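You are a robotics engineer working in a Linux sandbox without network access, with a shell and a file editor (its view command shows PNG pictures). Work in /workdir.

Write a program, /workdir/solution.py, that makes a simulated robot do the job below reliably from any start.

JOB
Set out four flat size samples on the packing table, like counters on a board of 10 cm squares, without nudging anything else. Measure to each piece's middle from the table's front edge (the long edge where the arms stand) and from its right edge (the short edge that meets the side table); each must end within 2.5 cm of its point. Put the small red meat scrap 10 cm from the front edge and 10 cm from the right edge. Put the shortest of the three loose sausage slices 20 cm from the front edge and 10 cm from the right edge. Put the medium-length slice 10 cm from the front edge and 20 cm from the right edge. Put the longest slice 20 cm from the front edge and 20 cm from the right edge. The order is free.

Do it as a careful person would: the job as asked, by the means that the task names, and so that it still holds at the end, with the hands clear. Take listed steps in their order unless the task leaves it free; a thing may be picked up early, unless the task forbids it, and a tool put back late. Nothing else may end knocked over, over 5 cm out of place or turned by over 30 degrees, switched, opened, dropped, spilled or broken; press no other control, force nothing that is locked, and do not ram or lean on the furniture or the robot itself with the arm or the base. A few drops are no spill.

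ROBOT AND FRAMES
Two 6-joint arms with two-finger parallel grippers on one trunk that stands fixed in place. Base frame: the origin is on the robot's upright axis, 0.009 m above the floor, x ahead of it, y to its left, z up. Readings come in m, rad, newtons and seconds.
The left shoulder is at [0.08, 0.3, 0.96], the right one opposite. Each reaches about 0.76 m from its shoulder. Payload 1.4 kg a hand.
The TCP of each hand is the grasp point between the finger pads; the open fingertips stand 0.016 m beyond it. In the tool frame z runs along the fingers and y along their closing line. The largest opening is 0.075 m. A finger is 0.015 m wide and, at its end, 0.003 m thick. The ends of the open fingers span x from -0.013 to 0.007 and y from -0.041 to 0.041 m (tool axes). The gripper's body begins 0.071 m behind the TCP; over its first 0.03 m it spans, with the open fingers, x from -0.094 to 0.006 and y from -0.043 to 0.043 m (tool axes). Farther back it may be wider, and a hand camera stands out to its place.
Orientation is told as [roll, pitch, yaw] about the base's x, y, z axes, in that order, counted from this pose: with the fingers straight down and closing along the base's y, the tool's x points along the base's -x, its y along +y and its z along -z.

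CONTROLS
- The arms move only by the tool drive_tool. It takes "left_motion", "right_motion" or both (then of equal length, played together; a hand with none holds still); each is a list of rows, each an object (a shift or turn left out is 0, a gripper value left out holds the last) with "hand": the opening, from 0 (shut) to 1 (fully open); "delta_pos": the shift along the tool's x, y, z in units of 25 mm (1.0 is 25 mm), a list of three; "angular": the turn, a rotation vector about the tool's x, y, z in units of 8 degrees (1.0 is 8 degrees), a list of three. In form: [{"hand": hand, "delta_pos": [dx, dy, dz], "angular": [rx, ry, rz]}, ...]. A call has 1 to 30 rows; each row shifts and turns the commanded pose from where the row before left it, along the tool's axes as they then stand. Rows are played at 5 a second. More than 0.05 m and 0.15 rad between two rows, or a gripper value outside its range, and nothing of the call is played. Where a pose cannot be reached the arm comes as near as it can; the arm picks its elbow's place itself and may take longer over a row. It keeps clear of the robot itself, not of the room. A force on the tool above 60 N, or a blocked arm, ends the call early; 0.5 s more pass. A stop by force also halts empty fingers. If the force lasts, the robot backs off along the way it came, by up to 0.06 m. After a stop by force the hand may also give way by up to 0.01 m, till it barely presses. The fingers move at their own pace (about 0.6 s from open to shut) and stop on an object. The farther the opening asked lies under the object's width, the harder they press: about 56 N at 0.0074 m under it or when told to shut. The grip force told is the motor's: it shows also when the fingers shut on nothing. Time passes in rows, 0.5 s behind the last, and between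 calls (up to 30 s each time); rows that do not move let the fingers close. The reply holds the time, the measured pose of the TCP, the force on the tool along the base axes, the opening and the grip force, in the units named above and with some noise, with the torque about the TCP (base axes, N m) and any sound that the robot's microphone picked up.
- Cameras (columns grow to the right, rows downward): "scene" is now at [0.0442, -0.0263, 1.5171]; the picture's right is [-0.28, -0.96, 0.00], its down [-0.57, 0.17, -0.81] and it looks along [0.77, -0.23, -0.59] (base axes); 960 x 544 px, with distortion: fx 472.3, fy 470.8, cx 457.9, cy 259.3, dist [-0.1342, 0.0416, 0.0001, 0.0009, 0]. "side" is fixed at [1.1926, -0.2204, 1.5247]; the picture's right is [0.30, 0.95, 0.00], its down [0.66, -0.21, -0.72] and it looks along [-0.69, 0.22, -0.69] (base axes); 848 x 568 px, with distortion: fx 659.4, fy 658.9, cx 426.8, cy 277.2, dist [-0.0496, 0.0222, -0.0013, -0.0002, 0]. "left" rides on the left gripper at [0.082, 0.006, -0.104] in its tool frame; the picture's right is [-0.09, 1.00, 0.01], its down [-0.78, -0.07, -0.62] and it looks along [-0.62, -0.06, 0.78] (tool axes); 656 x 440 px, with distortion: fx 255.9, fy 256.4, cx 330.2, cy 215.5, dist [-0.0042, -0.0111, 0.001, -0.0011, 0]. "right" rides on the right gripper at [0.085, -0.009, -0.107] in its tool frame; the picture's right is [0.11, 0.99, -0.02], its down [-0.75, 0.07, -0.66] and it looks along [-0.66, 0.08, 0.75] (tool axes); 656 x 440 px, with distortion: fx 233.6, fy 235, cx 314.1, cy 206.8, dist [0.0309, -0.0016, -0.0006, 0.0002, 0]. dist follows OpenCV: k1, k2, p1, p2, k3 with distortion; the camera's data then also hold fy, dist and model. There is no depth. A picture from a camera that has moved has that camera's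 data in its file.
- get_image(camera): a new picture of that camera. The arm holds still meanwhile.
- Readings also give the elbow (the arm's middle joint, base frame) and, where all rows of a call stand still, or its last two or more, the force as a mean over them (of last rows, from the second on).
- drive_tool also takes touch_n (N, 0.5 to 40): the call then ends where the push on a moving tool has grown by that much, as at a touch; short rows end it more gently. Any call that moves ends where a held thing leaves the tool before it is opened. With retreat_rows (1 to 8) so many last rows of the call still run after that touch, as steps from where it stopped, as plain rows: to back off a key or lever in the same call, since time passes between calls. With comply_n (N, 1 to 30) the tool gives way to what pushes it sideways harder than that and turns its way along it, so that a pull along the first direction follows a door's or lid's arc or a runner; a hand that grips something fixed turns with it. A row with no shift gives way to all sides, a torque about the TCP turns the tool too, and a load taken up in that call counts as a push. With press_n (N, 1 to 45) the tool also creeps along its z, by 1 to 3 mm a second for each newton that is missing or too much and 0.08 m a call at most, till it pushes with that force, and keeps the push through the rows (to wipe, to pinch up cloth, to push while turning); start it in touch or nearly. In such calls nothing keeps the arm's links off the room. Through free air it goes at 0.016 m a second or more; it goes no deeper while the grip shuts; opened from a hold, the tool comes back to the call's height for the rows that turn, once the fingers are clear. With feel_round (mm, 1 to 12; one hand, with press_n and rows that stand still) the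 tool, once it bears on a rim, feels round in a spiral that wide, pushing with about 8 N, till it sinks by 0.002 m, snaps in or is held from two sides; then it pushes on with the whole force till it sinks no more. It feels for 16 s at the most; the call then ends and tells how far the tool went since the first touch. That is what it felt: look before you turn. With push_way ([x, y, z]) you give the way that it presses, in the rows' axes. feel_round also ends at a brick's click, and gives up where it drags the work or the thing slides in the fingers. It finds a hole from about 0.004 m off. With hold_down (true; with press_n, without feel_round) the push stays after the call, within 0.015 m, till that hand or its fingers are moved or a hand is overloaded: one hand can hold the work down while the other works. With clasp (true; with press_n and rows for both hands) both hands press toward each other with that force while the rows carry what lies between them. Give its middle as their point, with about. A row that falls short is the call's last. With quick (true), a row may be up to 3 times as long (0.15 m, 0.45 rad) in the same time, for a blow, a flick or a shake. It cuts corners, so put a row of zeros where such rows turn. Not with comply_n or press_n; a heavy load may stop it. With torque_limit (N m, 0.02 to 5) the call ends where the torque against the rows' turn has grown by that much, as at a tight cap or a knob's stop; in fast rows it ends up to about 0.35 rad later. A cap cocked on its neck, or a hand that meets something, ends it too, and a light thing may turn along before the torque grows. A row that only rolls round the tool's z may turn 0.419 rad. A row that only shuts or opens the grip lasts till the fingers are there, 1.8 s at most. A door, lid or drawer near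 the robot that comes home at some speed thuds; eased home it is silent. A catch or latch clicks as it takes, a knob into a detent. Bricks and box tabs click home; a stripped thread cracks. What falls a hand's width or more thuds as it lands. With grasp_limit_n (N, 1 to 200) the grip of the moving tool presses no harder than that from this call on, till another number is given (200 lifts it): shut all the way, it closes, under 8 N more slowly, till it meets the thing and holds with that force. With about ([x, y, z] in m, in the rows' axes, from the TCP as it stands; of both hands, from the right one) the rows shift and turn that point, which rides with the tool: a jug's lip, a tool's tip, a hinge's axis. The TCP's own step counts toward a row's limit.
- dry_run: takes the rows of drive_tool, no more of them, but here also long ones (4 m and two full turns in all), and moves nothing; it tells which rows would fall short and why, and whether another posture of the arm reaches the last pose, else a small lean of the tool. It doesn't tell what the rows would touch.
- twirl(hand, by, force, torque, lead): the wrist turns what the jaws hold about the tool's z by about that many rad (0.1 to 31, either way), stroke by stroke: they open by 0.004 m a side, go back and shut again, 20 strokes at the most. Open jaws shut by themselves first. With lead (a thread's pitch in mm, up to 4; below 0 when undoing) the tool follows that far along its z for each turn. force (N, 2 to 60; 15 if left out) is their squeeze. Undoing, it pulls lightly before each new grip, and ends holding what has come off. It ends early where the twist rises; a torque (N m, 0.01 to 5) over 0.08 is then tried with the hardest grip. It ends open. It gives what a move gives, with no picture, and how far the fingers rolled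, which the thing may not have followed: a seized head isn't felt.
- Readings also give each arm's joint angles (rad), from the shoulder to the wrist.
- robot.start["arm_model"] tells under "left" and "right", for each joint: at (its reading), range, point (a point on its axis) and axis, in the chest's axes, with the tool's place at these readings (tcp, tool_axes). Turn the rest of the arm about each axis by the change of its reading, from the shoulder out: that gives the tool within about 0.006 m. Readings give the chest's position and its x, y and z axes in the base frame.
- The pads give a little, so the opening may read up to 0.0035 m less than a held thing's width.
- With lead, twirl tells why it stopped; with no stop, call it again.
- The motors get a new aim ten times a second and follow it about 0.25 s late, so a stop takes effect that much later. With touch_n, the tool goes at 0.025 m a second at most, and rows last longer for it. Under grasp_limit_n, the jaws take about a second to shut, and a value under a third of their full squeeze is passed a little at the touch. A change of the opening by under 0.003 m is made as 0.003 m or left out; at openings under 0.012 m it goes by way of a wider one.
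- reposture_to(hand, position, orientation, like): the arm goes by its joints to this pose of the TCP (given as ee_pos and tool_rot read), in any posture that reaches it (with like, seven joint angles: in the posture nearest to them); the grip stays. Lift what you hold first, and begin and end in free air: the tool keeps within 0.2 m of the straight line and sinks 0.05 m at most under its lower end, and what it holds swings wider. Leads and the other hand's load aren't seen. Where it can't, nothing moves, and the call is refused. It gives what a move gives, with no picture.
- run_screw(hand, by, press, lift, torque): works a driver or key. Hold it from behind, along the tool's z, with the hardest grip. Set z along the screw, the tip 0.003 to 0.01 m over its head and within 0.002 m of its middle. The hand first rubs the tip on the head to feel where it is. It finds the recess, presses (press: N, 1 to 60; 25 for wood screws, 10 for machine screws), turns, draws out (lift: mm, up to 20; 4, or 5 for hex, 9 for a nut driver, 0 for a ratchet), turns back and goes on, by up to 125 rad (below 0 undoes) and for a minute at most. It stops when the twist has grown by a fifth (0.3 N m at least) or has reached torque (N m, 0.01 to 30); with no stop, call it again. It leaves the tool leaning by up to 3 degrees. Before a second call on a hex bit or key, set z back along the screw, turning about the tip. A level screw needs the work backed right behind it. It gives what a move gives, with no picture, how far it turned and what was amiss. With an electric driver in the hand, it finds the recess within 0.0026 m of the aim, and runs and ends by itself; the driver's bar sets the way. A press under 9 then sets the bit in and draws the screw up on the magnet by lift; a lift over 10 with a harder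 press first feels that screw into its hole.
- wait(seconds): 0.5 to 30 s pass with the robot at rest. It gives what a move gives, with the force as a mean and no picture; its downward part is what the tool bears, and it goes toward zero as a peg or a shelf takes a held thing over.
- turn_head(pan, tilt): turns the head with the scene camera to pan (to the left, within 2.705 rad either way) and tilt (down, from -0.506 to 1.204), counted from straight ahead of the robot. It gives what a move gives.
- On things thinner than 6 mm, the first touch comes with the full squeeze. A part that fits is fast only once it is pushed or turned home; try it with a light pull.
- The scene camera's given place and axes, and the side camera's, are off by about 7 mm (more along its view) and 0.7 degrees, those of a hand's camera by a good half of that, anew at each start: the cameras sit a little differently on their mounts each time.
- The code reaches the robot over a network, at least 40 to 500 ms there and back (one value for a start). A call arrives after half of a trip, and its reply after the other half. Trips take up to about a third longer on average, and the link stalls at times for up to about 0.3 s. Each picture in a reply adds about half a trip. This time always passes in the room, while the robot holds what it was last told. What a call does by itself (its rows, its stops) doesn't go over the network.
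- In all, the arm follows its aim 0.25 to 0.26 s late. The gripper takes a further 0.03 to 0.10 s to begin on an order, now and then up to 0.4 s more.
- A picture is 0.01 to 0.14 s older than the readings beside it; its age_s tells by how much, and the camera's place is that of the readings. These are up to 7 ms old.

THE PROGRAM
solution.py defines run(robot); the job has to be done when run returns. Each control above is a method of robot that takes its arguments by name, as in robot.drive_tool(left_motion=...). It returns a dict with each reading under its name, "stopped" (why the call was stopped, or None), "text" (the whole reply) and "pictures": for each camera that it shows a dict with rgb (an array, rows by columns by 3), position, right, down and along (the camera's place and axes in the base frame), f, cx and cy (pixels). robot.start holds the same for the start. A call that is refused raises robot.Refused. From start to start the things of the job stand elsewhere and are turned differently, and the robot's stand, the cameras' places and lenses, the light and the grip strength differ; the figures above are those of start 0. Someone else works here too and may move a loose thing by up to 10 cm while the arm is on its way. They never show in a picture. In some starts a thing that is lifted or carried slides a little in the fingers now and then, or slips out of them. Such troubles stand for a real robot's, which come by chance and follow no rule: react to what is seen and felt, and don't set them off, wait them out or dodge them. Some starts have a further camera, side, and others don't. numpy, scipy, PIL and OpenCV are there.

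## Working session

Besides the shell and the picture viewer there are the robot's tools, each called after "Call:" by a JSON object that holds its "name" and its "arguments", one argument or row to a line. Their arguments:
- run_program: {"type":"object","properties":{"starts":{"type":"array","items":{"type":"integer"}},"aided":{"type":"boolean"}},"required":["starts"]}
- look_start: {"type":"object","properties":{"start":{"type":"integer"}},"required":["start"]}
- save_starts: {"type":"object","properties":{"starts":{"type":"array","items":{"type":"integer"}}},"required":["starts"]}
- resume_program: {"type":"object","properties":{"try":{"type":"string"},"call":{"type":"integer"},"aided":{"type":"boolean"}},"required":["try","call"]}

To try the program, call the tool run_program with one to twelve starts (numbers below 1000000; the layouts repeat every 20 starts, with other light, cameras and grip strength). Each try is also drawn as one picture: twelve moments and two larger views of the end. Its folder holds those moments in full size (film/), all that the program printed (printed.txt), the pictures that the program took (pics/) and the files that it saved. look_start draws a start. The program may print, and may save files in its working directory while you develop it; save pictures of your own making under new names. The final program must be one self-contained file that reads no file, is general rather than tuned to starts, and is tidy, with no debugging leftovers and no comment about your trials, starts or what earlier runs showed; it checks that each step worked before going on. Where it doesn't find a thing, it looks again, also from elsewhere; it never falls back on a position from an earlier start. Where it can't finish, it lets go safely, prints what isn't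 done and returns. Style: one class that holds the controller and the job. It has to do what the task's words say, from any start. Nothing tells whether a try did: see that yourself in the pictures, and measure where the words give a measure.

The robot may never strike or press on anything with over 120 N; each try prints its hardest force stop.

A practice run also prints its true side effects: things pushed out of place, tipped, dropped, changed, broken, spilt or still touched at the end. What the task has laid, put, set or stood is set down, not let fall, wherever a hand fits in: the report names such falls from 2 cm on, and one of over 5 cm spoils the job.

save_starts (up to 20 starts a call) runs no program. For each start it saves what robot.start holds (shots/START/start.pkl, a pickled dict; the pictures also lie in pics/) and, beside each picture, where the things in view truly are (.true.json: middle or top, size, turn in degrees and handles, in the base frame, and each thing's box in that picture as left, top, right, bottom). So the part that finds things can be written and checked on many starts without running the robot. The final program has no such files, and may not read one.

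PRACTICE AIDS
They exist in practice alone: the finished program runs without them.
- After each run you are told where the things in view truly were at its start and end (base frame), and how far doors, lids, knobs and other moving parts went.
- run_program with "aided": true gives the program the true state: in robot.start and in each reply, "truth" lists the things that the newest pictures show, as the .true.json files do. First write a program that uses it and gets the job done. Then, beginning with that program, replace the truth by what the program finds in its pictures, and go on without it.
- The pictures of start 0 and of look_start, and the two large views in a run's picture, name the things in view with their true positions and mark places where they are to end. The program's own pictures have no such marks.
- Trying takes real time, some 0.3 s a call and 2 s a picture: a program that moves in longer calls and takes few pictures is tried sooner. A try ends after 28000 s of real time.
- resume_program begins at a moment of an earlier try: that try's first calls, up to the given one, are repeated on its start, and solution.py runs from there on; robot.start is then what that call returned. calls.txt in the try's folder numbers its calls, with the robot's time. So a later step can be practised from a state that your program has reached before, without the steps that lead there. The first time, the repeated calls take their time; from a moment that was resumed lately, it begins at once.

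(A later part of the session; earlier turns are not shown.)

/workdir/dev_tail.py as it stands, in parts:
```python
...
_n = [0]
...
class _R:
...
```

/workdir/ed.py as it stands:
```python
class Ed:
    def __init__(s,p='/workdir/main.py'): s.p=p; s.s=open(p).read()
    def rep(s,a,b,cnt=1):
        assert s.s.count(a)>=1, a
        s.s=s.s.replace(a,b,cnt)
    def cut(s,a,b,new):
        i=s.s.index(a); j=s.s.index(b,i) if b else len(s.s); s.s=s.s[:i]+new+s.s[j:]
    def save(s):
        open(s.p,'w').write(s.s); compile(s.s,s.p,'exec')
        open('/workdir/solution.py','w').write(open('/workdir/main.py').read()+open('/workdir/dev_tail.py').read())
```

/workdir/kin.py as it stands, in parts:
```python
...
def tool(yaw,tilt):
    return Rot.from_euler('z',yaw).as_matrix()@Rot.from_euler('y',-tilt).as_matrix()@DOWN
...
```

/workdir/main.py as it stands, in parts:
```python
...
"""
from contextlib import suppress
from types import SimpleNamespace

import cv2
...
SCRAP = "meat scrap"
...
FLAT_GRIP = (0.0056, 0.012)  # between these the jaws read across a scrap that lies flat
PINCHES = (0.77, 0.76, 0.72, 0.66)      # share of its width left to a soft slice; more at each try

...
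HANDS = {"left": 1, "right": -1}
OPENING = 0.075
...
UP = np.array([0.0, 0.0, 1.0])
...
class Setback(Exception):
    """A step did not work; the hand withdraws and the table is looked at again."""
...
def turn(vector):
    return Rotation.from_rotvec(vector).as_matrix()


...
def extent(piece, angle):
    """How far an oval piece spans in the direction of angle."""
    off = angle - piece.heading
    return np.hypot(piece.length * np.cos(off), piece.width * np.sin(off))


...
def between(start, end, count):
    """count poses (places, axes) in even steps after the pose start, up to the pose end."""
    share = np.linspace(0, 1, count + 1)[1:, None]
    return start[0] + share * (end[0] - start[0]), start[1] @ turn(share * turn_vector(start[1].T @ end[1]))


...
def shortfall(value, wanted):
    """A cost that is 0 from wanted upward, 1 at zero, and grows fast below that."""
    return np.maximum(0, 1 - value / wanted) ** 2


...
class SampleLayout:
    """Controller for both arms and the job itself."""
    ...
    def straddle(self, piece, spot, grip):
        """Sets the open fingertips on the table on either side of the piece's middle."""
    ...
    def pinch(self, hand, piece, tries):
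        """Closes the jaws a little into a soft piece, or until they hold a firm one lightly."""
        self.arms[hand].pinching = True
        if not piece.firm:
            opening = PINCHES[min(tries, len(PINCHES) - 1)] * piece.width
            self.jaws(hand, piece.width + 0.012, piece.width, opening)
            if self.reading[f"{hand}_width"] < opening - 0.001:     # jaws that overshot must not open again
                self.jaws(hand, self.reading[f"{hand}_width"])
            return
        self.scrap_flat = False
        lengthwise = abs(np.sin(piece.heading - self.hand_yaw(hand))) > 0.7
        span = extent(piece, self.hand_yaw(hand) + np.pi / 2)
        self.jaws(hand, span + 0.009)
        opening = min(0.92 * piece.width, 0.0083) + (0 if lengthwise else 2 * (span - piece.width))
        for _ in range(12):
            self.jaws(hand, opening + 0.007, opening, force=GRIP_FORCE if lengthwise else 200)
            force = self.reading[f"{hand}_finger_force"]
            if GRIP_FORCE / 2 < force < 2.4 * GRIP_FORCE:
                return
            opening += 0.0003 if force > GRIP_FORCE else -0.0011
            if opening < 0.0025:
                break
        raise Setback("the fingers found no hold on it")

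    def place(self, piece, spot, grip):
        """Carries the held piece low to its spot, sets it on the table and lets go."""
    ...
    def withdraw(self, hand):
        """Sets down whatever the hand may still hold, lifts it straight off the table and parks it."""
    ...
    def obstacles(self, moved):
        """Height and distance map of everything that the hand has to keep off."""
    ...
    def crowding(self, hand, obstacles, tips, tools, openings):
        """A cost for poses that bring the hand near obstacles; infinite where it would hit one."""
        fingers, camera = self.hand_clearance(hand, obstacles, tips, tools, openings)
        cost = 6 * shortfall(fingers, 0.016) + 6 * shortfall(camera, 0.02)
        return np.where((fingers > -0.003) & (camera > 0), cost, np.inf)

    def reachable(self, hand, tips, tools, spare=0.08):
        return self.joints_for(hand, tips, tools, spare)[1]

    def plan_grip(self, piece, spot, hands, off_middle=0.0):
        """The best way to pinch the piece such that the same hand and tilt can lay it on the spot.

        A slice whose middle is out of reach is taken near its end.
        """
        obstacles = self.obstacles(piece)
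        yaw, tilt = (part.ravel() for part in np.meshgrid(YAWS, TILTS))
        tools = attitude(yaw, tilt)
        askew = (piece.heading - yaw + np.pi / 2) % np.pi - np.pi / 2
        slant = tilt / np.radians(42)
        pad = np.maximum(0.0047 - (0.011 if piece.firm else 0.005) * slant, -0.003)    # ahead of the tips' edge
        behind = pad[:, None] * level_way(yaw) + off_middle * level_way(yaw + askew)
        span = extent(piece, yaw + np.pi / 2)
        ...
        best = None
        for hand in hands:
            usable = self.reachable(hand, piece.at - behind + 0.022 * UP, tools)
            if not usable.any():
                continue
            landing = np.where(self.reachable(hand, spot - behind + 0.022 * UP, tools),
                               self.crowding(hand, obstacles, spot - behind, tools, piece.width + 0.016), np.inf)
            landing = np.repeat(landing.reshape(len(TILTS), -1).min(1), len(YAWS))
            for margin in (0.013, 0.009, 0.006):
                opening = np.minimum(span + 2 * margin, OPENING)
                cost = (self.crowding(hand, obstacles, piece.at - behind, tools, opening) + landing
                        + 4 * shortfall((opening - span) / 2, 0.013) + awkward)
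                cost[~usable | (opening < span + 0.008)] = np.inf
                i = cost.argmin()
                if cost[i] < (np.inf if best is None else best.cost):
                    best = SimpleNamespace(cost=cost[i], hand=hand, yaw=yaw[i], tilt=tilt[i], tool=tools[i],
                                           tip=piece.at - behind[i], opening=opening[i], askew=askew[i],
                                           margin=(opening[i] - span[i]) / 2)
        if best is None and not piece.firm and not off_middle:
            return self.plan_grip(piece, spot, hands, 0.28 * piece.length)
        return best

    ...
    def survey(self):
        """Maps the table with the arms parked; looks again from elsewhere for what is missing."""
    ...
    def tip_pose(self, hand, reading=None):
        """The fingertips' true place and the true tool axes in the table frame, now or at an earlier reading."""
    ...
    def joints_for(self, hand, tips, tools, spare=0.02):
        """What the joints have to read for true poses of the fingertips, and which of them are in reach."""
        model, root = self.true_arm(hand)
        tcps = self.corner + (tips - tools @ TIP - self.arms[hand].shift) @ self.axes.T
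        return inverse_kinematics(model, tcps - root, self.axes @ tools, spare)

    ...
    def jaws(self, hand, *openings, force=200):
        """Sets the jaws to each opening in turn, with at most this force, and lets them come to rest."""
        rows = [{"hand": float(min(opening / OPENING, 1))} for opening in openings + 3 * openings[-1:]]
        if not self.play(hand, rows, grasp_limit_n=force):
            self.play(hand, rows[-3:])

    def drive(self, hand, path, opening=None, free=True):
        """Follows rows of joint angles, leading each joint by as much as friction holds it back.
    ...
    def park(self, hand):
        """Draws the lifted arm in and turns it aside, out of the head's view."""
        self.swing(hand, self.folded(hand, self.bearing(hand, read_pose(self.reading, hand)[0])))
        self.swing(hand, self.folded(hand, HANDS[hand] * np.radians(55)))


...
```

```bash
cd /workdir && cp main.py main_v7.py && python3 - <<'E'
from ed import Ed
e=Ed()
e.rep("""    def pinch(self, hand, piece, tries):
""","""    def straighten(self, piece, spot, grip):
        \"\"\"Slides the straddled scrap to the freer side, which turns it flat against the pushing finger.\"\"\"
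        hand = grip.hand
        ends = grip.tip + np.outer([-1, 1], (grip.margin + 0.018) * grip.tool[:, 1])
        tools = np.array([grip.tool, grip.tool])
        cost = (self.crowding(hand, self.obstacles(piece), ends, tools, grip.opening)
                + 10 * np.linalg.norm(ends - spot, axis=1))
        cost[~self.reachable(hand, ends, tools, spare=0.02)] = np.inf
        if not np.isfinite(cost.min()):
            raise Setback("there is no room to turn it")
        start, end = ((tip - 0.008 * UP, grip.tool) for tip in (grip.tip, ends[cost.argmin()]))
        self.drive(hand, self.joints_for(hand, *between(start, end, 12))[0], free=False)
        self.jaws(hand, grip.opening + 0.005)

    def pinch(self, hand, piece, tries):
""")
e.save()
E
cat > exp_tail.py <<'E'

def run(robot):
    global TILTS, YAWS
    s = SampleLayout(_R(robot)); out = open('exp.txt', 'w'); ALL, ALLY = TILTS, YAWS
    rng = np.random.default_rng(int(abs(robot.start['pictures']['scene']['f']) * 1000))
    for hand in HANDS: s.park(hand)
    def true():
        t = [t for t in robot.get_image(camera='scene')['truth'] if 'scrap' in t['name']]
        return t[0] if t else dict(tilt=-1, centre=[0, 0, 0], yaw=0)
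    def wf(): return '%.1f/%.1f' % (s.reading[hand + '_width'] * 1000, s.reading[hand + '_finger_force'])
    def ask(t): return (t['yaw'] - np.degrees(grip.yaw + np.arctan2(s.axes[1, 0], s.axes[0, 0])) + 90) % 180 - 90
    s.survey(); t0 = true(); pushed = False
    for k in range(14):
        if SCRAP not in s.pieces: print('lost', t0, file=out, flush=True); break
        piece = s.pieces[SCRAP]; spot = np.array([0.11, 0.11, 0]) + rng.uniform(-0.01, 0.01, 3) * [1, 1, 0]
        tilt, a = rng.choice([0, 6, 15, 21]), rng.choice([-1, 1]) * rng.choice([25, 40, 60, 80])
        free = not (piece.at[:2].min() < 0.06 or piece.at[0] > 0.17)
        TILTS, YAWS = (np.radians([tilt]), np.array([(piece.heading - np.radians(a) + np.pi / 2) % np.pi - np.pi / 2])) if free else (ALL, ALLY)
        grip = s.plan_grip(piece, spot, HANDS)
        if grip is None: continue
        hand = grip.hand; log = ''
        try:
            s.straddle(piece, spot, grip)
            if abs(grip.askew) > 0.3:
                s.straighten(piece, spot, grip); log = 'push z %.1f F %.0f' % (s.tip_pose(hand)[0][2] * 1000, s.reading[hand + '_ft_force'][2])
            else:
                s.pinch(hand, piece, 0); log = 'pinch ' + wf(); s.place(piece, spot, grip)
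        except Setback as e:
            log += ' SB ' + str(e)[4:24]
        s.withdraw(hand); s.survey(); t1 = true()
        d = (np.array(t1['centre']) - t0['centre']) @ s.axes @ turn(grip.yaw * UP) * 1000
        print('F' if free else 'R(%.0f,%.0f) y%.0f' % (*(piece.at[:2] * 1000), np.degrees(grip.yaw)), 't%.0f ask %.0f (%.0f) -> %.0f' % (np.degrees(grip.tilt), ask(t0), np.degrees(grip.askew), ask(t1)), log, 'T%.0f' % t1['tilt'], 'moved %.0f %.0f' % tuple(d[:2]), file=out, flush=True)
        t0 = t1
E
cat main.py dev_tail.py exp_tail.py > solution.py; python3 -c "import solution"; rm -f debug.txt drive.txt
```

```text
(no output)
```

Call:
{"name": "run_program", "arguments": {
  "starts": [27,6,17,3,4],
  "aided": true
}}

```text
start 27: the program ran to its end; ended at 469 s after 324 calls; force stops 0; side effects: none; picture: runs/028_start27/film.png
truly, at the start (base frame, m): sausage scrap middle [0.355, -0.253, 0.855], turned 105.0 degrees; packing table top [0.695, 0.628, 0.852], turned -87.0 degrees; loose sausage slice middle [0.607, -0.299, 0.855]; loose sausage slice middle [0.602, -0.189, 0.856]; loose sausage slice middle [0.574, -0.081, 0.857]; slice of the part-filled pouch middle [0.413, -0.051, 0.863]; slice of the part-filled pouch middle [0.419, -0.043, 0.856]; slice of the part-filled pouch middle [0.438, -0.034, 0.864]; part-filled pouch middle [0.429, -0.007, 0.863]; slice of the part-filled pouch middle [0.439, -0.016, 0.856]; slice of the part-filled pouch middle [0.455, -0.012, 0.864]; slice of the part-filled pouch middle [0.46, 0.009, 0.856]; slice of the part-filled pouch middle [0.472, 0.013, 0.863]; lower pouch of the fan middle [0.493, 0.501, 0.854]; lower pouch of the fan middle [0.494, 0.5, 0.853]; top pouch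 of the fan middle [0.475, 0.517, 0.855]
truly, at the end (base frame, m): sausage scrap middle [0.44, -0.283, 0.855], turned 111.0 degrees; packing table top [0.695, 0.628, 0.852], turned -87.0 degrees; loose sausage slice middle [0.607, -0.299, 0.855]; loose sausage slice middle [0.602, -0.189, 0.856]; loose sausage slice middle [0.574, -0.081, 0.857]; top pouch of the fan middle [0.475, 0.517, 0.855]; lower pouch of the fan middle [0.478, 0.515, 0.852]; lower pouch of the fan middle [0.489, 0.508, 0.853]; lower pouch of the fan middle [0.493, 0.501, 0.854]; lower pouch of the fan middle [0.494, 0.5, 0.853]

start 6: the program ran to its end; ended at 575 s after 354 calls; force stops 0; side effects: none; picture: runs/028_start6/film.png
truly, at the start (base frame, m): sausage scrap middle [0.586, -0.361, 0.844], turned 68.0 degrees; packing table top [0.739, 0.612, 0.841], turned -85.0 degrees; loose sausage slice middle [0.677, -0.317, 0.844]; loose sausage slice middle [0.668, -0.208, 0.845]; loose sausage slice middle [0.638, -0.1, 0.846]; part-filled pouch middle [0.49, -0.03, 0.852]; slice of the part-filled pouch middle [0.475, -0.074, 0.853]; slice of the part-filled pouch middle [0.482, -0.066, 0.845]; slice of the part-filled pouch middle [0.5, -0.038, 0.845]; slice of the part-filled pouch middle [0.5, -0.057, 0.853]; slice of the part-filled pouch middle [0.517, -0.034, 0.853]; slice of the part-filled pouch middle [0.521, -0.013, 0.845]; slice of the part-filled pouch middle [0.533, -0.009, 0.853]
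truly, at the end (base frame, m): sausage scrap middle [0.584, -0.359, 0.844], turned 66.0 degrees; packing table top [0.739, 0.612, 0.841], turned -85.0 degrees; loose sausage slice middle [0.677, -0.317, 0.844]; loose sausage slice middle [0.668, -0.208, 0.845]; loose sausage slice middle [0.638, -0.1, 0.846]; top pouch of the fan middle [0.522, 0.496, 0.844]; lower pouch of the fan middle [0.525, 0.493, 0.842]; lower pouch of the fan middle [0.537, 0.487, 0.843]; lower pouch of the fan middle [0.54, 0.479, 0.843]; lower pouch of the fan middle [0.541, 0.479, 0.842]

start 17: the program ran to its end; ended at 726 s after 401 calls; force stops 0; side effects: none; picture: runs/028_start17/film.png
truly, at the start (base frame, m): sausage scrap middle [0.447, -0.379, 0.848], turned 62.0 degrees; loose sausage slice middle [0.602, -0.32, 0.849]; loose sausage slice middle [0.6, -0.211, 0.85]; loose sausage slice middle [0.575, -0.101, 0.85]; top pouch of the fan middle [0.492, 0.499, 0.848]; lower pouch of the fan middle [0.51, 0.482, 0.848]; lower pouch of the fan middle [0.496, 0.497, 0.846]; lower pouch of the fan middle [0.511, 0.481, 0.847]; lower pouch of the fan middle [0.507, 0.49, 0.847]; part-filled pouch middle [0.432, -0.023, 0.857]; slice of the part-filled pouch middle [0.475, -0.005, 0.857]; slice of the part-filled pouch middle [0.464, -0.009, 0.85]; slice of the part-filled pouch middle [0.458, -0.029, 0.858]; slice of the part-filled pouch middle [0.441, -0.032, 0.85]; slice of the part-filled pouch middle [0.44, -0.051, 0.858]; slice of the part-filled pouch middle [0.422, -0.059, 0.85]
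truly, at the end (base frame, m): sausage scrap middle [0.447, -0.379, 0.848], turned 62.0 degrees; loose sausage slice middle [0.602, -0.32, 0.849]; loose sausage slice middle [0.6, -0.211, 0.85]; loose sausage slice middle [0.575, -0.101, 0.85]; top pouch of the fan middle [0.492, 0.499, 0.848]; lower pouch of the fan middle [0.496, 0.497, 0.846]; lower pouch of the fan middle [0.507, 0.49, 0.847]; lower pouch of the fan middle [0.51, 0.482, 0.848]; lower pouch of the fan middle [0.511, 0.481, 0.847]

start 3: the program ran to its end; ended at 495 s after 344 calls; force stops 0; side effects: none; picture: runs/028_start3/film.png
truly, at the start (base frame, m): sausage scrap middle [0.521, -0.437, 0.856], turned -147.0 degrees; packing table top [0.704, 0.557, 0.853], turned -84.0 degrees; loose sausage slice middle [0.667, -0.373, 0.856]; loose sausage slice middle [0.656, -0.264, 0.857]; loose sausage slice middle [0.622, -0.157, 0.858]; top pouch of the fan middle [0.49, 0.435, 0.856]; lower pouch of the fan middle [0.493, 0.432, 0.854]; lower pouch of the fan middle [0.509, 0.419, 0.855]; lower pouch of the fan middle [0.505, 0.427, 0.855]; lower pouch of the fan middle [0.51, 0.418, 0.854]; sealed sausage pack middle [0.636, 0.545, 0.868], turned 19.0 degrees
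truly, at the end (base frame, m): sausage scrap middle [0.494, -0.348, 0.856], turned -177.0 degrees; packing table top [0.704, 0.557, 0.853], turned -84.0 degrees; loose sausage slice middle [0.667, -0.373, 0.856]; loose sausage slice middle [0.656, -0.264, 0.857]; loose sausage slice middle [0.622, -0.157, 0.858]; top pouch of the fan middle [0.49, 0.435, 0.856]; lower pouch of the fan middle [0.493, 0.432, 0.854]; lower pouch of the fan middle [0.505, 0.427, 0.855]; lower pouch of the fan middle [0.509, 0.419, 0.855]; lower pouch of the fan middle [0.51, 0.418, 0.854]; sealed sausage pack middle [0.565, 0.7, 0.868], turned -167.0 degrees
truly, parts that move: kitchen scale tare button slides from 0 (shut) to 2 (open) mm: -0 at the start, -0 to -0 on the way, -0 at the end

start 4: the program ran to its end; ended at 475 s after 320 calls; force stops 0; side effects: none; picture: runs/028_start4/film.png
truly, at the start (base frame, m): sausage scrap middle [0.46, -0.363, 0.856], turned 34.0 degrees; packing table top [0.715, 0.636, 0.854], turned -84.0 degrees; loose sausage slice middle [0.667, -0.293, 0.857]; loose sausage slice middle [0.657, -0.184, 0.858]; loose sausage slice middle [0.624, -0.077, 0.858]; slice of the part-filled pouch middle [0.462, -0.053, 0.865]; slice of the part-filled pouch middle [0.468, -0.045, 0.858]; slice of the part-filled pouch middle [0.486, -0.036, 0.866]; part-filled pouch middle [0.476, -0.009, 0.865]; slice of the part-filled pouch middle [0.486, -0.017, 0.858]; slice of the part-filled pouch middle [0.503, -0.013, 0.866]; slice of the part-filled pouch middle [0.506, 0.008, 0.858]; slice of the part-filled pouch middle [0.518, 0.012, 0.865]; top pouch of the fan middle [0.499, 0.517, 0.856]; lower pouch of the fan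 middle [0.503, 0.514, 0.854]; lower pouch of the fan middle [0.518, 0.501, 0.856]
truly, at the end (base frame, m): sausage scrap middle [0.505, -0.282, 0.857], turned 27.0 degrees; packing table top [0.715, 0.636, 0.854], turned -84.0 degrees; loose sausage slice middle [0.667, -0.293, 0.857]; loose sausage slice middle [0.657, -0.184, 0.858]; loose sausage slice middle [0.624, -0.077, 0.858]; top pouch of the fan middle [0.499, 0.517, 0.856]; lower pouch of the fan middle [0.503, 0.514, 0.854]; lower pouch of the fan middle [0.514, 0.508, 0.855]; lower pouch of the fan middle [0.518, 0.501, 0.856]; lower pouch of the fan middle [0.519, 0.5, 0.855]
```

```bash
cd /workdir && for f in runs/028*/exp.txt; do echo $f; grep -v '^F' $f; done; cat runs/028*/exp.txt | grep '^F' | sort -k2.2n | cut -c3-
```

```text
runs/028_start17/exp.txt
R(117,21) y80 t0 ask -20 (-32) -> -20 push z 3.3 F 2 T0 moved 0 0
R(117,21) y80 t0 ask -20 (-27) -> -20 push z 2.9 F 2 T0 moved 0 0
R(117,21) y80 t0 ask -20 (-26) -> -20 push z 3.0 F 2 T0 moved 0 0
R(117,21) y80 t0 ask -20 (-31) -> -20 push z 3.1 F 3 T0 moved 0 0
R(117,20) y80 t0 ask -20 (-28) -> -20 push z 3.0 F 2 T0 moved 0 0
R(116,20) y80 t0 ask -20 (-26) -> -20 push z 2.7 F 2 T0 moved 0 0
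R(117,21) y80 t0 ask -20 (-31) -> -20 push z 3.3 F 2 T0 moved 0 0
R(118,21) y80 t0 ask -20 (-31) -> -20 push z 3.1 F 2 T0 moved 0 0
R(117,21) y80 t0 ask -20 (-32) -> -20 push z 3.2 F 2 T0 moved 0 0
R(117,21) y80 t0 ask -20 (-24) -> -20 push z 2.3 F 1 T0 moved 0 0
R(117,21) y80 t0 ask -20 (-29) -> -20 push z 2.4 F 2 T0 moved 0 0
R(117,21) y80 t0 ask -20 (-31) -> -20 push z 2.9 F 1 T0 moved 0 0
R(117,20) y80 t0 ask -20 (-24) -> -20 push z 3.0 F 2 T0 moved 0 0
R(117,21) y80 t0 ask -20 (-31) -> -20 push z 3.2 F 2 T0 moved 0 0
runs/028_start27/exp.txt
R(26,137) y-85 t3 ask 6 (6) -> 0 pinch 8.4/5.7 T0 moved 38 75
runs/028_start3/exp.txt
R(122,28) y45 t0 ask -18 (-21) -> -10 push z 1.0 F 3 T0 moved -1 7
R(118,31) y40 t0 ask -5 (-4) -> -2 pinch 8.8/3.3 SB s not between the fi T0 moved -1 3
R(115,33) y35 t0 ask 3 (5) -> 2 pinch 8.5/3.3 T0 moved 49 70
runs/028_start4/exp.txt
R(63,27) y15 t6 ask 13 (-1) -> 6 pinch 7.7/5.4 T0 moved 71 60
runs/028_start6/exp.txt
R(178,39) y20 t18 ask 43 (38) -> 43 push z 2.1 F 3 T0 moved 0 0
R(180,39) y20 t18 ask 43 (46) -> 43 push z 1.1 F 2 T0 moved 0 0
R(178,39) y20 t18 ask 43 (36) -> 43 push z 1.0 F 2 T0 moved 0 0
R(178,39) y20 t18 ask 43 (38) -> 43 push z 1.4 F 2 T0 moved 0 0
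R(178,39) y20 t18 ask 43 (36) -> 43 push z 1.7 F 2 T0 moved 0 0
R(178,39) y20 t18 ask 43 (28) -> 43 push z 0.6 F 2 T0 moved 0 0
R(179,39) y20 t18 ask 43 (40) -> 42 push z 0.6 F 0 T0 moved -1 3
R(177,40) y20 t18 ask 42 (30) -> 42 push z 1.8 F 3 T0 moved 0 0
R(177,40) y20 t18 ask 42 (40) -> 42 push z 1.9 F 2 T0 moved 0 0
R(177,40) y20 t18 ask 42 (28) -> 42 push z 1.4 F 3 T0 moved 0 0
R(177,40) y20 t18 ask 42 (35) -> 41 push z 0.7 F 2 T0 moved 0 0
R(177,40) y20 t18 ask 41 (33) -> 41 push z 1.6 F 1 T0 moved 0 0
R(176,40) y20 t18 ask 41 (36) -> 41 push z 1.3 F 2 T0 moved 0 0
R(177,40) y20 t18 ask 41 (26) -> 41 push z 1.7 F 2 T0 moved 0 0
t0 ask -14 (-25) -> -14 push z 2.6 F 3 T0 moved 0 0
t0 ask -27 (-40) -> -27 push z 2.2 F 2 T0 moved 0 0
t0 ask -48 (-60) -> -48 push z 2.8 F 2 T0 moved 0 0
t0 ask -49 (-60) -> -49 push z 1.7 F 1 T0 moved 0 0
t0 ask 23 (25) -> 23 push z 1.6 F 5 T0 moved 0 0
t0 ask 30 (25) -> 29 push z 2.1 F 4 T0 moved 0 0
t0 ask 37 (25) -> 37 push z 1.3 F 1 T0 moved 0 0
t0 ask 37 (25) -> 37 push z 1.3 F 2 T0 moved 0 0
t0 ask 72 (80) -> 67 push z 0.2 F 1 T0 moved -1 14
t0 ask 75 (80) -> 76 push z 0.1 F 4 T0 moved 1 -6
t0 ask 80 (80) -> 80 push z 2.2 F 5 T0 moved 0 3
t15 ask -28 (-40) -> -28 push z 2.7 F 1 T0 moved 0 0
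t15 ask -29 (-40) -> -29 push z 2.6 F 2 T0 moved 0 0
t15 ask -47 (-40) -> -47 push z 1.7 F 3 T0 moved -1 -0
t15 ask -61 (-60) -> -58 push z 1.2 F 3 T0 moved -1 5
t15 ask 46 (40) -> 42 push z 1.2 F 3 T0 moved 0 -5
t15 ask 47 (40) -> 47 push z 2.3 F 3 T0 moved -0 -1
t15 ask 73 (60) -> 73 push z 2.7 F 3 T0 moved 0 0
t21 ask -36 (-40) -> -44 push z 0.2 F 2 T0 moved -3 -2
t21 ask -65 (-60) -> -64 push z 1.1 F 4 T0 moved -0 4
t21 ask -77 (-80) -> -75 push z 0.8 F 4 T0 moved -3 4
t21 ask -80 (-80) -> -76  SB arm fell short T0 moved -6 -6
t21 ask 27 (25) -> 16 push z 1.2 F 3 T0 moved -1 -6
t21 ask 38 (25) -> 38 push z 2.0 F 4 T0 moved 0 0
t21 ask 62 (60) -> 57 push z 2.1 F 2 T0 moved -4 -13
t21 ask 63 (60) -> 65 push z 2.0 F 2 T0 moved -2 2
t21 ask 79 (80) -> 80 push z 1.3 F 3 T0 moved -1 -5
t21 ask 86 (80) -> 88 push z 1.3 F 4 T0 moved -1 -5
t6 ask -24 (-25) -> -24 push z 2.1 F 2 T0 moved 0 0
t6 ask -48 (-60) -> -48 push z 2.6 F 1 T0 moved 0 0
t6 ask -49 (-60) -> -49 push z 3.1 F 3 T0 moved 0 0
t6 ask -78 (-80) -> -73 push z 1.6 F 1 T0 moved -0 7
t6 ask -89 (80) -> -89 push z 2.8 F 2 T0 moved 0 0
t6 ask 31 (25) -> 30 push z 1.7 F 3 T0 moved 0 -1
t6 ask 47 (40) -> 39 push z 0.1 F 2 T0 moved -0 6
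t6 ask 79 (80) -> 79 push z 0.9 F 5 T0 moved 0 0
t6 ask 81 (80) -> 75  SB arm fell short T0 moved 0 -10
```

```bash
cd /workdir && awk '/ survey /{n++} n==2' runs/028_start17/debug.txt | cut -c1-120 | sed -n '5,6p;14,32p'; awk '/ survey /{n++} n==2' runs/028_start6/debug.txt | cut -c1-120 | grep -B2 -A1 jaws; grep -h "reach" runs/028*/drive.txt | cut -c1-400 | head -3
```

```text
     meat scrap [117.   20.5] 13x9 h53 oval 0.98 red 0.52
 59.3 #32 plan_grip right cost 2.7 yaw 80 tilt 0 open 36 tip [116.2  15.9   0. ] to [113.8 115.4]
 82.5 #43 glide tip [116.3  16.1  -0.4] w 35.6 f 0.3 tilt 0 roll -0.0
 82.5 #43 touch_down shift [-5.  12.6  6.3] tip [116.3  16.1   0. ] w 35.6 f 0.3 tilt 0 roll -0.0
 84.0 #45 sight shift [-5.3 18.   6.3] bend [0.2 1.1 1.8 2.3] n 5 seen True cam 2 tip [116.2  21.5   0.1]
 86.4 #46 glide tip [116.2  21.2  19.6] w 35.6 f 0.1 tilt 0 roll -0.2
 87.5 #47 glide tip [117.4  14.8  21.5] w 35.6 f 0.0 tilt 0 roll -0.1
 89.6 #48 glide tip [116.5  15.8   0.6] w 35.6 f 0.1 tilt 0 roll 0.2
 90.9 #49 glide tip [116.5  15.4   0.1] w 35.6 f 0.1 tilt 0 roll 0.2
 90.9 #49 touch_down shift [-5.3 18.   6.2] tip [116.5  15.4   0. ] w 35.6 f 0.1 tilt 0 roll 0.2
 92.4 #51 sight shift [-5.4 18.9  6.2] bend [0.2 1.2 1.8 2.3] n 6 seen True cam 2 tip [116.4  16.3   0.1]
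 94.5 #52 glide tip [116.5  16.5  -0. ] w 35.6 f 0.0 tilt 0 roll 0.2
100.0 #54 jaws tip [113.9  16.2   2.9] w 41.3 f 0.0 tilt 6 roll -6.2
101.9 #55 glide tip [113.6  16.7  27.9] w 41.6 f 0.0 tilt 0 roll 0.3
103.3 #56 glide tip [112.5  18.1  75.7] w 41.6 f 0.0 tilt 0 roll 0.1
 87.9 #51 sight shift [ 3.5 13.8  9.3] bend [ 0.2  0.9  0.8 -0.5] n 6 seen True cam 2 tip [180.9  40.5  -0.1]
 89.6 #52 glide tip [181.5  39.8   0.7] w 30.0 f 0.7 tilt 19 roll -0.4
 94.6 #54 jaws tip [180.1  48.3   1.1] w 34.4 f 0.0 tilt 20 roll -3.8
 96.5 #55 glide tip [181.5  47.9  30.7] w 34.6 f 0.1 tilt 18 roll -0.3
156 4 229.7 [0.5001, -0.3483, 0.8779] [0.151, -0.386, -1.311] [-0.9, 0.2, -0.2] 0.0452 0.0 ["right hand out of reach, approached as far as the arm can: row 1 (row 1: the arm can't take that pose from this posture; short by 0.0 m and 0.052 rad)"]
199 4 295.9 [0.495, -0.3563, 0.8765] [0.143, -0.156, -0.932] [1.3, 0.9, 0.5] 0.0449 0.0 ["right hand out of reach, approached as far as the arm can: row 1 (row 1: the arm can't take that pose from this posture; short by 0.0 m and 0.052 rad)"]
```

```bash
cd /workdir && cp main_v7.py main.py && python3 - <<'E'
from ed import Ed
e=Ed()
e.rep("from contextlib import suppress\n","from contextlib import suppress\nfrom itertools import product\n")
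e.rep("""PINCHES = (""","""RAKE = 0.016                # how far one closing finger pushes a scrap that lies askew, to turn it
PINCHES = (""")
e.rep("""        A slice whose middle is out of reach is taken near its end.
""","""        A slice whose middle is out of reach is taken nearer its end. Where the jaws cannot stand
        square to the scrap they stand off to one side, so that a finger rakes it straight.
""")
e.rep("""            for margin in (0.013, 0.009, 0.006):
                opening = np.minimum(span + 2 * margin, OPENING)
                cost = (self.crowding(hand, obstacles, piece.at - behind, tools, opening) + landing
                        + 4 * shortfall((opening - span) / 2, 0.013) + awkward)
                cost[~usable | (opening < span + 0.008)] = np.inf
                i = cost.argmin()
                if cost[i] < (np.inf if best is None else best.cost):
                    best = SimpleNamespace(cost=cost[i], hand=hand, yaw=yaw[i], tilt=tilt[i], tool=tools[i],
                                           tip=piece.at - behind[i], opening=opening[i], askew=askew[i],
                                           margin=(opening[i] - span[i]) / 2)
""","""            for wanted, rake in product((0.013, 0.009, 0.006), (0, RAKE, -RAKE) if piece.firm else (0,)):
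                tips = piece.at - behind + rake * tools[:, :, 1]
                opening = np.minimum(span + 2 * (wanted + abs(rake)), OPENING)
                margin = (opening - span) / 2 - abs(rake)
                cost = (self.crowding(hand, obstacles, tips, tools, opening) + landing + 4 * shortfall(margin, 0.013)
                        + awkward + (0.2 if rake else 10 * piece.firm * np.sin(askew) ** 2))
                cost[~usable | (margin < 0.004)] = np.inf
                i = cost.argmin()
                if cost[i] < (np.inf if best is None else best.cost):
                    best = SimpleNamespace(cost=cost[i], hand=hand, yaw=yaw[i], tilt=tilt[i], tool=tools[i],
                                           tip=tips[i], opening=opening[i], askew=askew[i], margin=margin[i])
""")
e.save()
s=open('exp_tail.py').read()
a=s.index("            if abs(grip.askew) > 0.3:"); b=s.index("        except Setback")
s=s[:a]+"""            log = 'pad %.0f rake %.0f' % tuple((piece.at - s.tip_pose(hand)[0]) @ turn(grip.yaw * UP)[:, :2] * 1000)
            s.jaws(hand, extent(piece, grip.yaw + np.pi / 2) + 0.009); tm = [t for t in robot.get_image(camera=hand)['truth'] if 'scrap' in t['name']]
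            log += ' mid %.0f ' % (ask(tm[0]) if tm else 999)
            n = _n[0]; s.pinch(hand, piece, 0); log += wf() + 'x%d' % (_n[0] - n - 1); s.place(piece, spot, grip)
"""+s[b:]
s=s.replace("ask %.0f (%.0f) -> %.0f' % (np.degrees(grip.tilt), ask(t0), np.degrees(grip.askew), ask(t1))","ask %.0f' % (np.degrees(grip.tilt), ask(t0))").replace("'moved %.0f %.0f' % tuple(d[:2])","'moved %.0f %.0f' % tuple(d[:2]) if 'SB' in log else ''").replace("[25, 40, 60, 80]","[25, 35, 44, 65]").replace("[4:24]","[8:20]").replace("range(14)","range(12)")
open('exp_tail.py','w').write(s)
E
cat main.py dev_tail.py exp_tail.py > solution.py; python3 t14.py | cut -c1-130
```

```text
0 [200. 191.] h113 meat right cost 2.6 yaw -50 tilt 33 askew -17 margin 13 -61.0 -32.0
1 [ 92. 243.] h64 meat right cost 0.5 yaw 65 tilt 12 askew -1 margin 13 -60.0 -32.0
2 [229.  92.] h-19 meat right cost 0.9 yaw -15 tilt 9 askew -4 margin 13 -61.0 -33.0
3 [124.  28.] h-153 meat right cost 2.9 yaw 25 tilt 6 askew 2 margin 6 -30.0 -16.0
4 [63. 27.] h28 meat right cost 3.0 yaw 35 tilt 3 askew -7 margin 6 -30.0 -16.0
5 [217. 207.] h171 meat right cost 0.8 yaw -10 tilt 12 askew 1 margin 13 -60.0 -32.0
6 [182.  39.] h63 meat right cost 5.4 yaw 25 tilt 21 askew 38 margin 9 -60.0 -32.0
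7 [ 27. 136.] h102 meat right cost 0.8 yaw 95 tilt 3 askew 7 margin 13 -61.0 -32.0
8 [141.  29.] h-94 meat right cost 1.0 yaw 85 tilt 0 askew 1 margin 13 0.0 20.0
9 [196. 132.] h129 meat right cost 0.1 yaw -50 tilt 6 askew -1 margin 13 -61.0 -32.0
10 [219. 106.] h-172 meat right cost 0.2 yaw 10 tilt 3 askew -2 margin 13 -61.0 -32.0
11 [188. 147.] h-45 meat right cost 0.1 yaw -45 tilt 6 askew 0 margin 13 -61.0 -33.0
12 [27. 29.] h-15 meat left cost 3.3 yaw 0 tilt 3 askew -15 margin 6 39.0 39.0
13 [160. 154.] h-70 meat right cost 0.2 yaw -70 tilt 6 askew 0 margin 13 -60.0 -33.0
14 [176. 218.] h-29 meat left cost 0.1 yaw -30 tilt 12 askew 1 margin 13 -61.0 -32.0
15 [138. 188.] h-72 meat left cost 0.8 yaw -70 tilt 24 askew -2 margin 13 -60.0 -33.0
16 [234.  88.] h152 meat right cost 1.9 yaw -35 tilt 18 askew 7 margin 13 -60.0 -32.0
17 [120.  21.] h60 meat right cost 2.2 yaw 85 tilt 0 askew -25 margin 13 40.0 40.0
18 [218. 130.] h120 meat right cost 0.1 yaw -60 tilt 6 askew 0 margin 13 -60.0 -32.0
19 [200.  73.] h4 meat right cost 0.2 yaw 5 tilt 15 askew -1 margin 13 -60.0 -32.0
```

Call:
{"name": "run_program", "arguments": {
  "starts": [27,6,17,3,12],
  "aided": true
}}

```text
start 27: the program ran to its end; ended at 404 s after 230 calls; force stops 0; side effects: none; picture: runs/029_start27/film.png
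truly, at the start (base frame, m): sausage scrap middle [0.355, -0.253, 0.855], turned 105.0 degrees; packing table top [0.695, 0.628, 0.852], turned -87.0 degrees; loose sausage slice middle [0.607, -0.299, 0.855]; loose sausage slice middle [0.602, -0.189, 0.856]; loose sausage slice middle [0.574, -0.081, 0.857]; slice of the part-filled pouch middle [0.413, -0.051, 0.863]; slice of the part-filled pouch middle [0.419, -0.043, 0.856]; slice of the part-filled pouch middle [0.438, -0.034, 0.864]; part-filled pouch middle [0.429, -0.007, 0.863]; slice of the part-filled pouch middle [0.439, -0.016, 0.856]; slice of the part-filled pouch middle [0.455, -0.012, 0.864]; slice of the part-filled pouch middle [0.46, 0.009, 0.856]; slice of the part-filled pouch middle [0.472, 0.013, 0.863]; lower pouch of the fan middle [0.493, 0.501, 0.854]; lower pouch of the fan middle [0.494, 0.5, 0.853]; top pouch of the fan middle [0.475, 0.517, 0.855]
truly, at the end (base frame, m): sausage scrap middle [0.34, -0.253, 0.855], turned 89.0 degrees; packing table top [0.695, 0.628, 0.852], turned -87.0 degrees; loose sausage slice middle [0.607, -0.299, 0.855]; loose sausage slice middle [0.602, -0.189, 0.856]; loose sausage slice middle [0.474, -0.268, 0.857]; top pouch of the fan middle [0.475, 0.517, 0.855]; lower pouch of the fan middle [0.478, 0.515, 0.852]; lower pouch of the fan middle [0.489, 0.508, 0.853]; lower pouch of the fan middle [0.493, 0.501, 0.854]; lower pouch of the fan middle [0.494, 0.5, 0.853]
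truly, parts that move: kitchen scale tare button slides from 0 (shut) to 2 (open) mm: -0 at the start, -0 to -0 on the way, -0 at the end

start 6: the program ran to its end; ended at 683 s after 411 calls; force stops 0; side effects: none; picture: runs/029_start6/film.png
truly, at the start (base frame, m): sausage scrap middle [0.586, -0.361, 0.844], turned 68.0 degrees; packing table top [0.739, 0.612, 0.841], turned -85.0 degrees; loose sausage slice middle [0.677, -0.317, 0.844]; loose sausage slice middle [0.668, -0.208, 0.845]; loose sausage slice middle [0.638, -0.1, 0.846]; part-filled pouch middle [0.49, -0.03, 0.852]; slice of the part-filled pouch middle [0.475, -0.074, 0.853]; slice of the part-filled pouch middle [0.482, -0.066, 0.845]; slice of the part-filled pouch middle [0.5, -0.038, 0.845]; slice of the part-filled pouch middle [0.5, -0.057, 0.853]; slice of the part-filled pouch middle [0.517, -0.034, 0.853]; slice of the part-filled pouch middle [0.521, -0.013, 0.845]; slice of the part-filled pouch middle [0.533, -0.009, 0.853]
truly, at the end (base frame, m): sausage scrap middle [0.514, -0.297, 0.844], turned 128.0 degrees; packing table top [0.739, 0.612, 0.841], turned -85.0 degrees; loose sausage slice middle [0.677, -0.317, 0.844]; loose sausage slice middle [0.668, -0.208, 0.845]; loose sausage slice middle [0.638, -0.1, 0.846]; top pouch of the fan middle [0.522, 0.496, 0.844]; lower pouch of the fan middle [0.525, 0.493, 0.842]; lower pouch of the fan middle [0.537, 0.487, 0.843]; lower pouch of the fan middle [0.54, 0.479, 0.843]; lower pouch of the fan middle [0.541, 0.479, 0.842]

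start 17: the program ran to its end; ended at 707 s after 407 calls; force stops 0; side effects: none; picture: runs/029_start17/film.png
truly, at the start (base frame, m): sausage scrap middle [0.447, -0.379, 0.848], turned 62.0 degrees; loose sausage slice middle [0.602, -0.32, 0.849]; loose sausage slice middle [0.6, -0.211, 0.85]; loose sausage slice middle [0.575, -0.101, 0.85]; top pouch of the fan middle [0.492, 0.499, 0.848]; lower pouch of the fan middle [0.51, 0.482, 0.848]; lower pouch of the fan middle [0.496, 0.497, 0.846]; lower pouch of the fan middle [0.511, 0.481, 0.847]; lower pouch of the fan middle [0.507, 0.49, 0.847]; part-filled pouch middle [0.432, -0.023, 0.857]; slice of the part-filled pouch middle [0.475, -0.005, 0.857]; slice of the part-filled pouch middle [0.464, -0.009, 0.85]; slice of the part-filled pouch middle [0.458, -0.029, 0.858]; slice of the part-filled pouch middle [0.441, -0.032, 0.85]; slice of the part-filled pouch middle [0.44, -0.051, 0.858]; slice of the part-filled pouch middle [0.422, -0.059, 0.85]
truly, at the end (base frame, m): sausage scrap middle [0.439, -0.291, 0.849], turned 109.0 degrees; loose sausage slice middle [0.602, -0.32, 0.849]; loose sausage slice middle [0.6, -0.211, 0.85]; loose sausage slice middle [0.575, -0.101, 0.85]; top pouch of the fan middle [0.492, 0.499, 0.848]; lower pouch of the fan middle [0.496, 0.497, 0.846]; lower pouch of the fan middle [0.507, 0.49, 0.847]; lower pouch of the fan middle [0.51, 0.482, 0.848]; lower pouch of the fan middle [0.511, 0.481, 0.847]

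start 3: the program ran to its end; ended at 580 s after 397 calls; force stops 0; side effects: none; picture: runs/029_start3/film.png
truly, at the start (base frame, m): sausage scrap middle [0.521, -0.437, 0.856], turned -147.0 degrees; packing table top [0.704, 0.557, 0.853], turned -84.0 degrees; loose sausage slice middle [0.667, -0.373, 0.856]; loose sausage slice middle [0.656, -0.264, 0.857]; loose sausage slice middle [0.622, -0.157, 0.858]; top pouch of the fan middle [0.49, 0.435, 0.856]; lower pouch of the fan middle [0.493, 0.432, 0.854]; lower pouch of the fan middle [0.509, 0.419, 0.855]; lower pouch of the fan middle [0.505, 0.427, 0.855]; lower pouch of the fan middle [0.51, 0.418, 0.854]; sealed sausage pack middle [0.636, 0.545, 0.868], turned 19.0 degrees
truly, at the end (base frame, m): sausage scrap middle [0.498, -0.335, 0.856], turned 140.0 degrees; packing table top [0.704, 0.557, 0.853], turned -84.0 degrees; loose sausage slice middle [0.667, -0.373, 0.856]; loose sausage slice middle [0.656, -0.264, 0.857]; loose sausage slice middle [0.622, -0.157, 0.858]; top pouch of the fan middle [0.49, 0.435, 0.856]; lower pouch of the fan middle [0.493, 0.432, 0.854]; lower pouch of the fan middle [0.505, 0.427, 0.855]; lower pouch of the fan middle [0.509, 0.419, 0.855]; lower pouch of the fan middle [0.51, 0.418, 0.854]; sealed sausage pack middle [0.565, 0.7, 0.868], turned -167.0 degrees
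truly, parts that move: kitchen scale tare button slides from 0 (shut) to 2 (open) mm: -0 at the start, -0 to -0 on the way, -0 at the end

start 12: the program ran to its end; ended at 591 s after 410 calls; force stops 0; side effects: none; picture: runs/029_start12/film.png
truly, at the start (base frame, m): sausage scrap middle [0.366, 0.126, 0.852], turned -8.0 degrees; packing table top [0.64, 1.131, 0.849], turned -83.0 degrees; loose sausage slice middle [0.609, 0.201, 0.852]; loose sausage slice middle [0.597, 0.31, 0.853]; loose sausage slice middle [0.563, 0.417, 0.854]; slice of the part-filled pouch middle [0.399, 0.437, 0.861]; slice of the part-filled pouch middle [0.424, 0.455, 0.861]; part-filled pouch middle [0.413, 0.482, 0.86]; slice of the part-filled pouch middle [0.423, 0.474, 0.853]; slice of the part-filled pouch middle [0.44, 0.479, 0.861]; slice of the part-filled pouch middle [0.443, 0.5, 0.853]; slice of the part-filled pouch middle [0.455, 0.504, 0.861]; steel tray middle [0.623, -0.603, 0.869], turned -79.0 degrees
truly, at the end (base frame, m): sausage scrap middle [0.432, 0.221, 0.852], turned 12.0 degrees; packing table top [0.64, 1.131, 0.849], turned -83.0 degrees; loose sausage slice middle [0.609, 0.201, 0.852]; loose sausage slice middle [0.597, 0.31, 0.853]; loose sausage slice middle [0.563, 0.417, 0.854]; slice of the part-filled pouch middle [0.399, 0.437, 0.861]; part-filled pouch middle [0.413, 0.482, 0.86]; slice of the part-filled pouch middle [0.406, 0.445, 0.853]; slice of the part-filled pouch middle [0.424, 0.455, 0.861]; slice of the part-filled pouch middle [0.423, 0.474, 0.853]; slice of the part-filled pouch middle [0.44, 0.479, 0.861]; slice of the part-filled pouch middle [0.443, 0.5, 0.853]; slice of the part-filled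 pouch middle [0.455, 0.504, 0.861]; steel tray middle [0.623, -0.603, 0.869], turned -79.0 degrees
```

```bash
cd /workdir && cat runs/029*/exp.txt | grep -v '^F'; cat runs/029*/exp.txt | grep '^F' | cut -c4- | sort -n | sed 's/ T0//; s/ask //; s/pad /p/; s/rake /r/'
```

```text
R(26,27) y0 t3 ask -15 pad 4 rake -0 mid -15 8.7/10.5x1 T0 
R(117,21) y80 t0 ask -20 pad 5 rake -17 mid -3 11.2/3.9x1 SB t between th T0 moved -2 17
R(99,21) y90 t0 ask -4 pad 4 rake -1 mid -4 8.8/7.3x1 T0 
R(48,139) y-35 t6 ask -2 pad 3 rake -1 mid -2 8.3/10.9x1 T0 
R(25,137) y-85 t3 ask 6 pad 4 rake 16 mid -16 9.0/4.9x3 SB t between th T1 moved 57 -25
R(214,296) y-35 t24 ask -58 pad -2 rake -14 mid -58 7.7/2.9x1 T1 
R(8,67) y-80 t15 ask -13 pad 1 rake 16 mid -13  SB ers found no T1 moved 6 -0
R(10,53) y-65 t27 ask -17 pad -3 rake 16 mid -20  SB ers found no T1 moved -14 12
R(16,91) y70 t18 ask -43 pad 1 rake -17 mid 15  SB fell short T1 moved 45 17
R(122,28) y35 t3 ask -8  SB fell short T0 moved 0 0
R(124,29) y45 t0 ask -18 pad 5 rake -17 mid -9 9.2/4.7x1 T0 
R(179,39) y105 t0 ask -42 pad 4 rake 17 mid -28 8.7/3.8x4 T0 
0 -32 p4 r-16 mid -23 8.7/7.8x4 
0 -36 p5 r-17 mid -20 8.5/5.2x3 
0 -72 p4 r-16 mid -71 16.2/7.3x1 
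0 27 p4 r-16 mid 10 9.1/2.8x1 
0 27 p7 r-16 mid 2 8.8/4.4x2 
0 28 p4 r-17 mid 19 9.1/3.0x2 
0 33 p5 r-16 mid 8 8.8/3.0x3 
0 51 p6 r-16 mid 18 8.8/4.5x1 
6 -31 p2 r-16 mid -21 9.6/7.4x3 
6 -39 p3 r-15 mid -17 8.2/4.1x5 
6 -49 p2 r-18 mid -40 7.0/4.0x2 
6 -56 p1 r-17 mid -48 5.9/4.5x7 
6 -65 p3 r-16 mid -51  SB ers found no moved -55 -14
6 -70 p3 r-16 mid -71 16.2/5.0x1 
6 29 p4 r-16 mid 18 8.7/5.8x3 
6 36 p5 r-16 mid 15 8.2/6.8x5 
6 51 p3 r-17 mid 36 11.1/3.0x4 SB t between th moved 4 18
6 56 p3 r-15 mid 38 8.8/5.3x1 
6 64 p4 r-15 mid 60 17.4/3.2x1 SB t between th moved -1 15
15 -23 p-0 r-16 mid -10 8.1/7.2x3 
15 -33 p1 r-16 mid -19 9.0/5.3x3 
15 -45 p1 r-16 mid -29 9.6/6.2x11 
15 -48 p-2 r-16 mid -34  SB ers found no moved -9 18
15 22 p-0 r-16 mid 16  SB ers found no moved -9 22
15 24 p-1 r-16 mid 29 10.4/2.7x2 SB t between th moved -2 14
15 25 p-1 r-17 mid 21 7.3/3.2x3 SB t between th moved -13 23
15 43 p-1 r-16 mid 37  SB ers found no moved -9 16
21 -27 p-1 r-16 mid 9  SB ers found no moved -3 14
21 -59 p-1 r-15 mid -36  SB ers found no moved -9 18
21 -59 p-2 r-20 mid -43  SB ers found no moved -19 17
21 -65 p-1 r-17 mid -63 6.6/3.2x3 SB t between th moved -11 19
21 -74 p-3 r-16 mid -72  SB ers found no moved -3 13
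21 28 p-1 r-17 mid 24 14.4/2.6x1 SB t between th moved 0 15
21 29 p-0 r-16 mid 24 8.5/5.5x5 
21 29 p0 r-17 mid 34  SB ers found no moved -8 12
21 30 p0 r-16 mid 24 8.8/3.5x2 
21 35 p1 r-17 mid 21 9.4/3.3x3 
21 44 p-0 r-17 mid 37 9.6/3.5x5 
21 44 p0 r-16 mid 44 10.8/2.8x7 SB t between th moved -5 15
21 48 p-2 r-16 mid 52  SB ers found no moved -5 13
21 54 p-3 r-17 mid 58  SB ers found no moved -5 15
```

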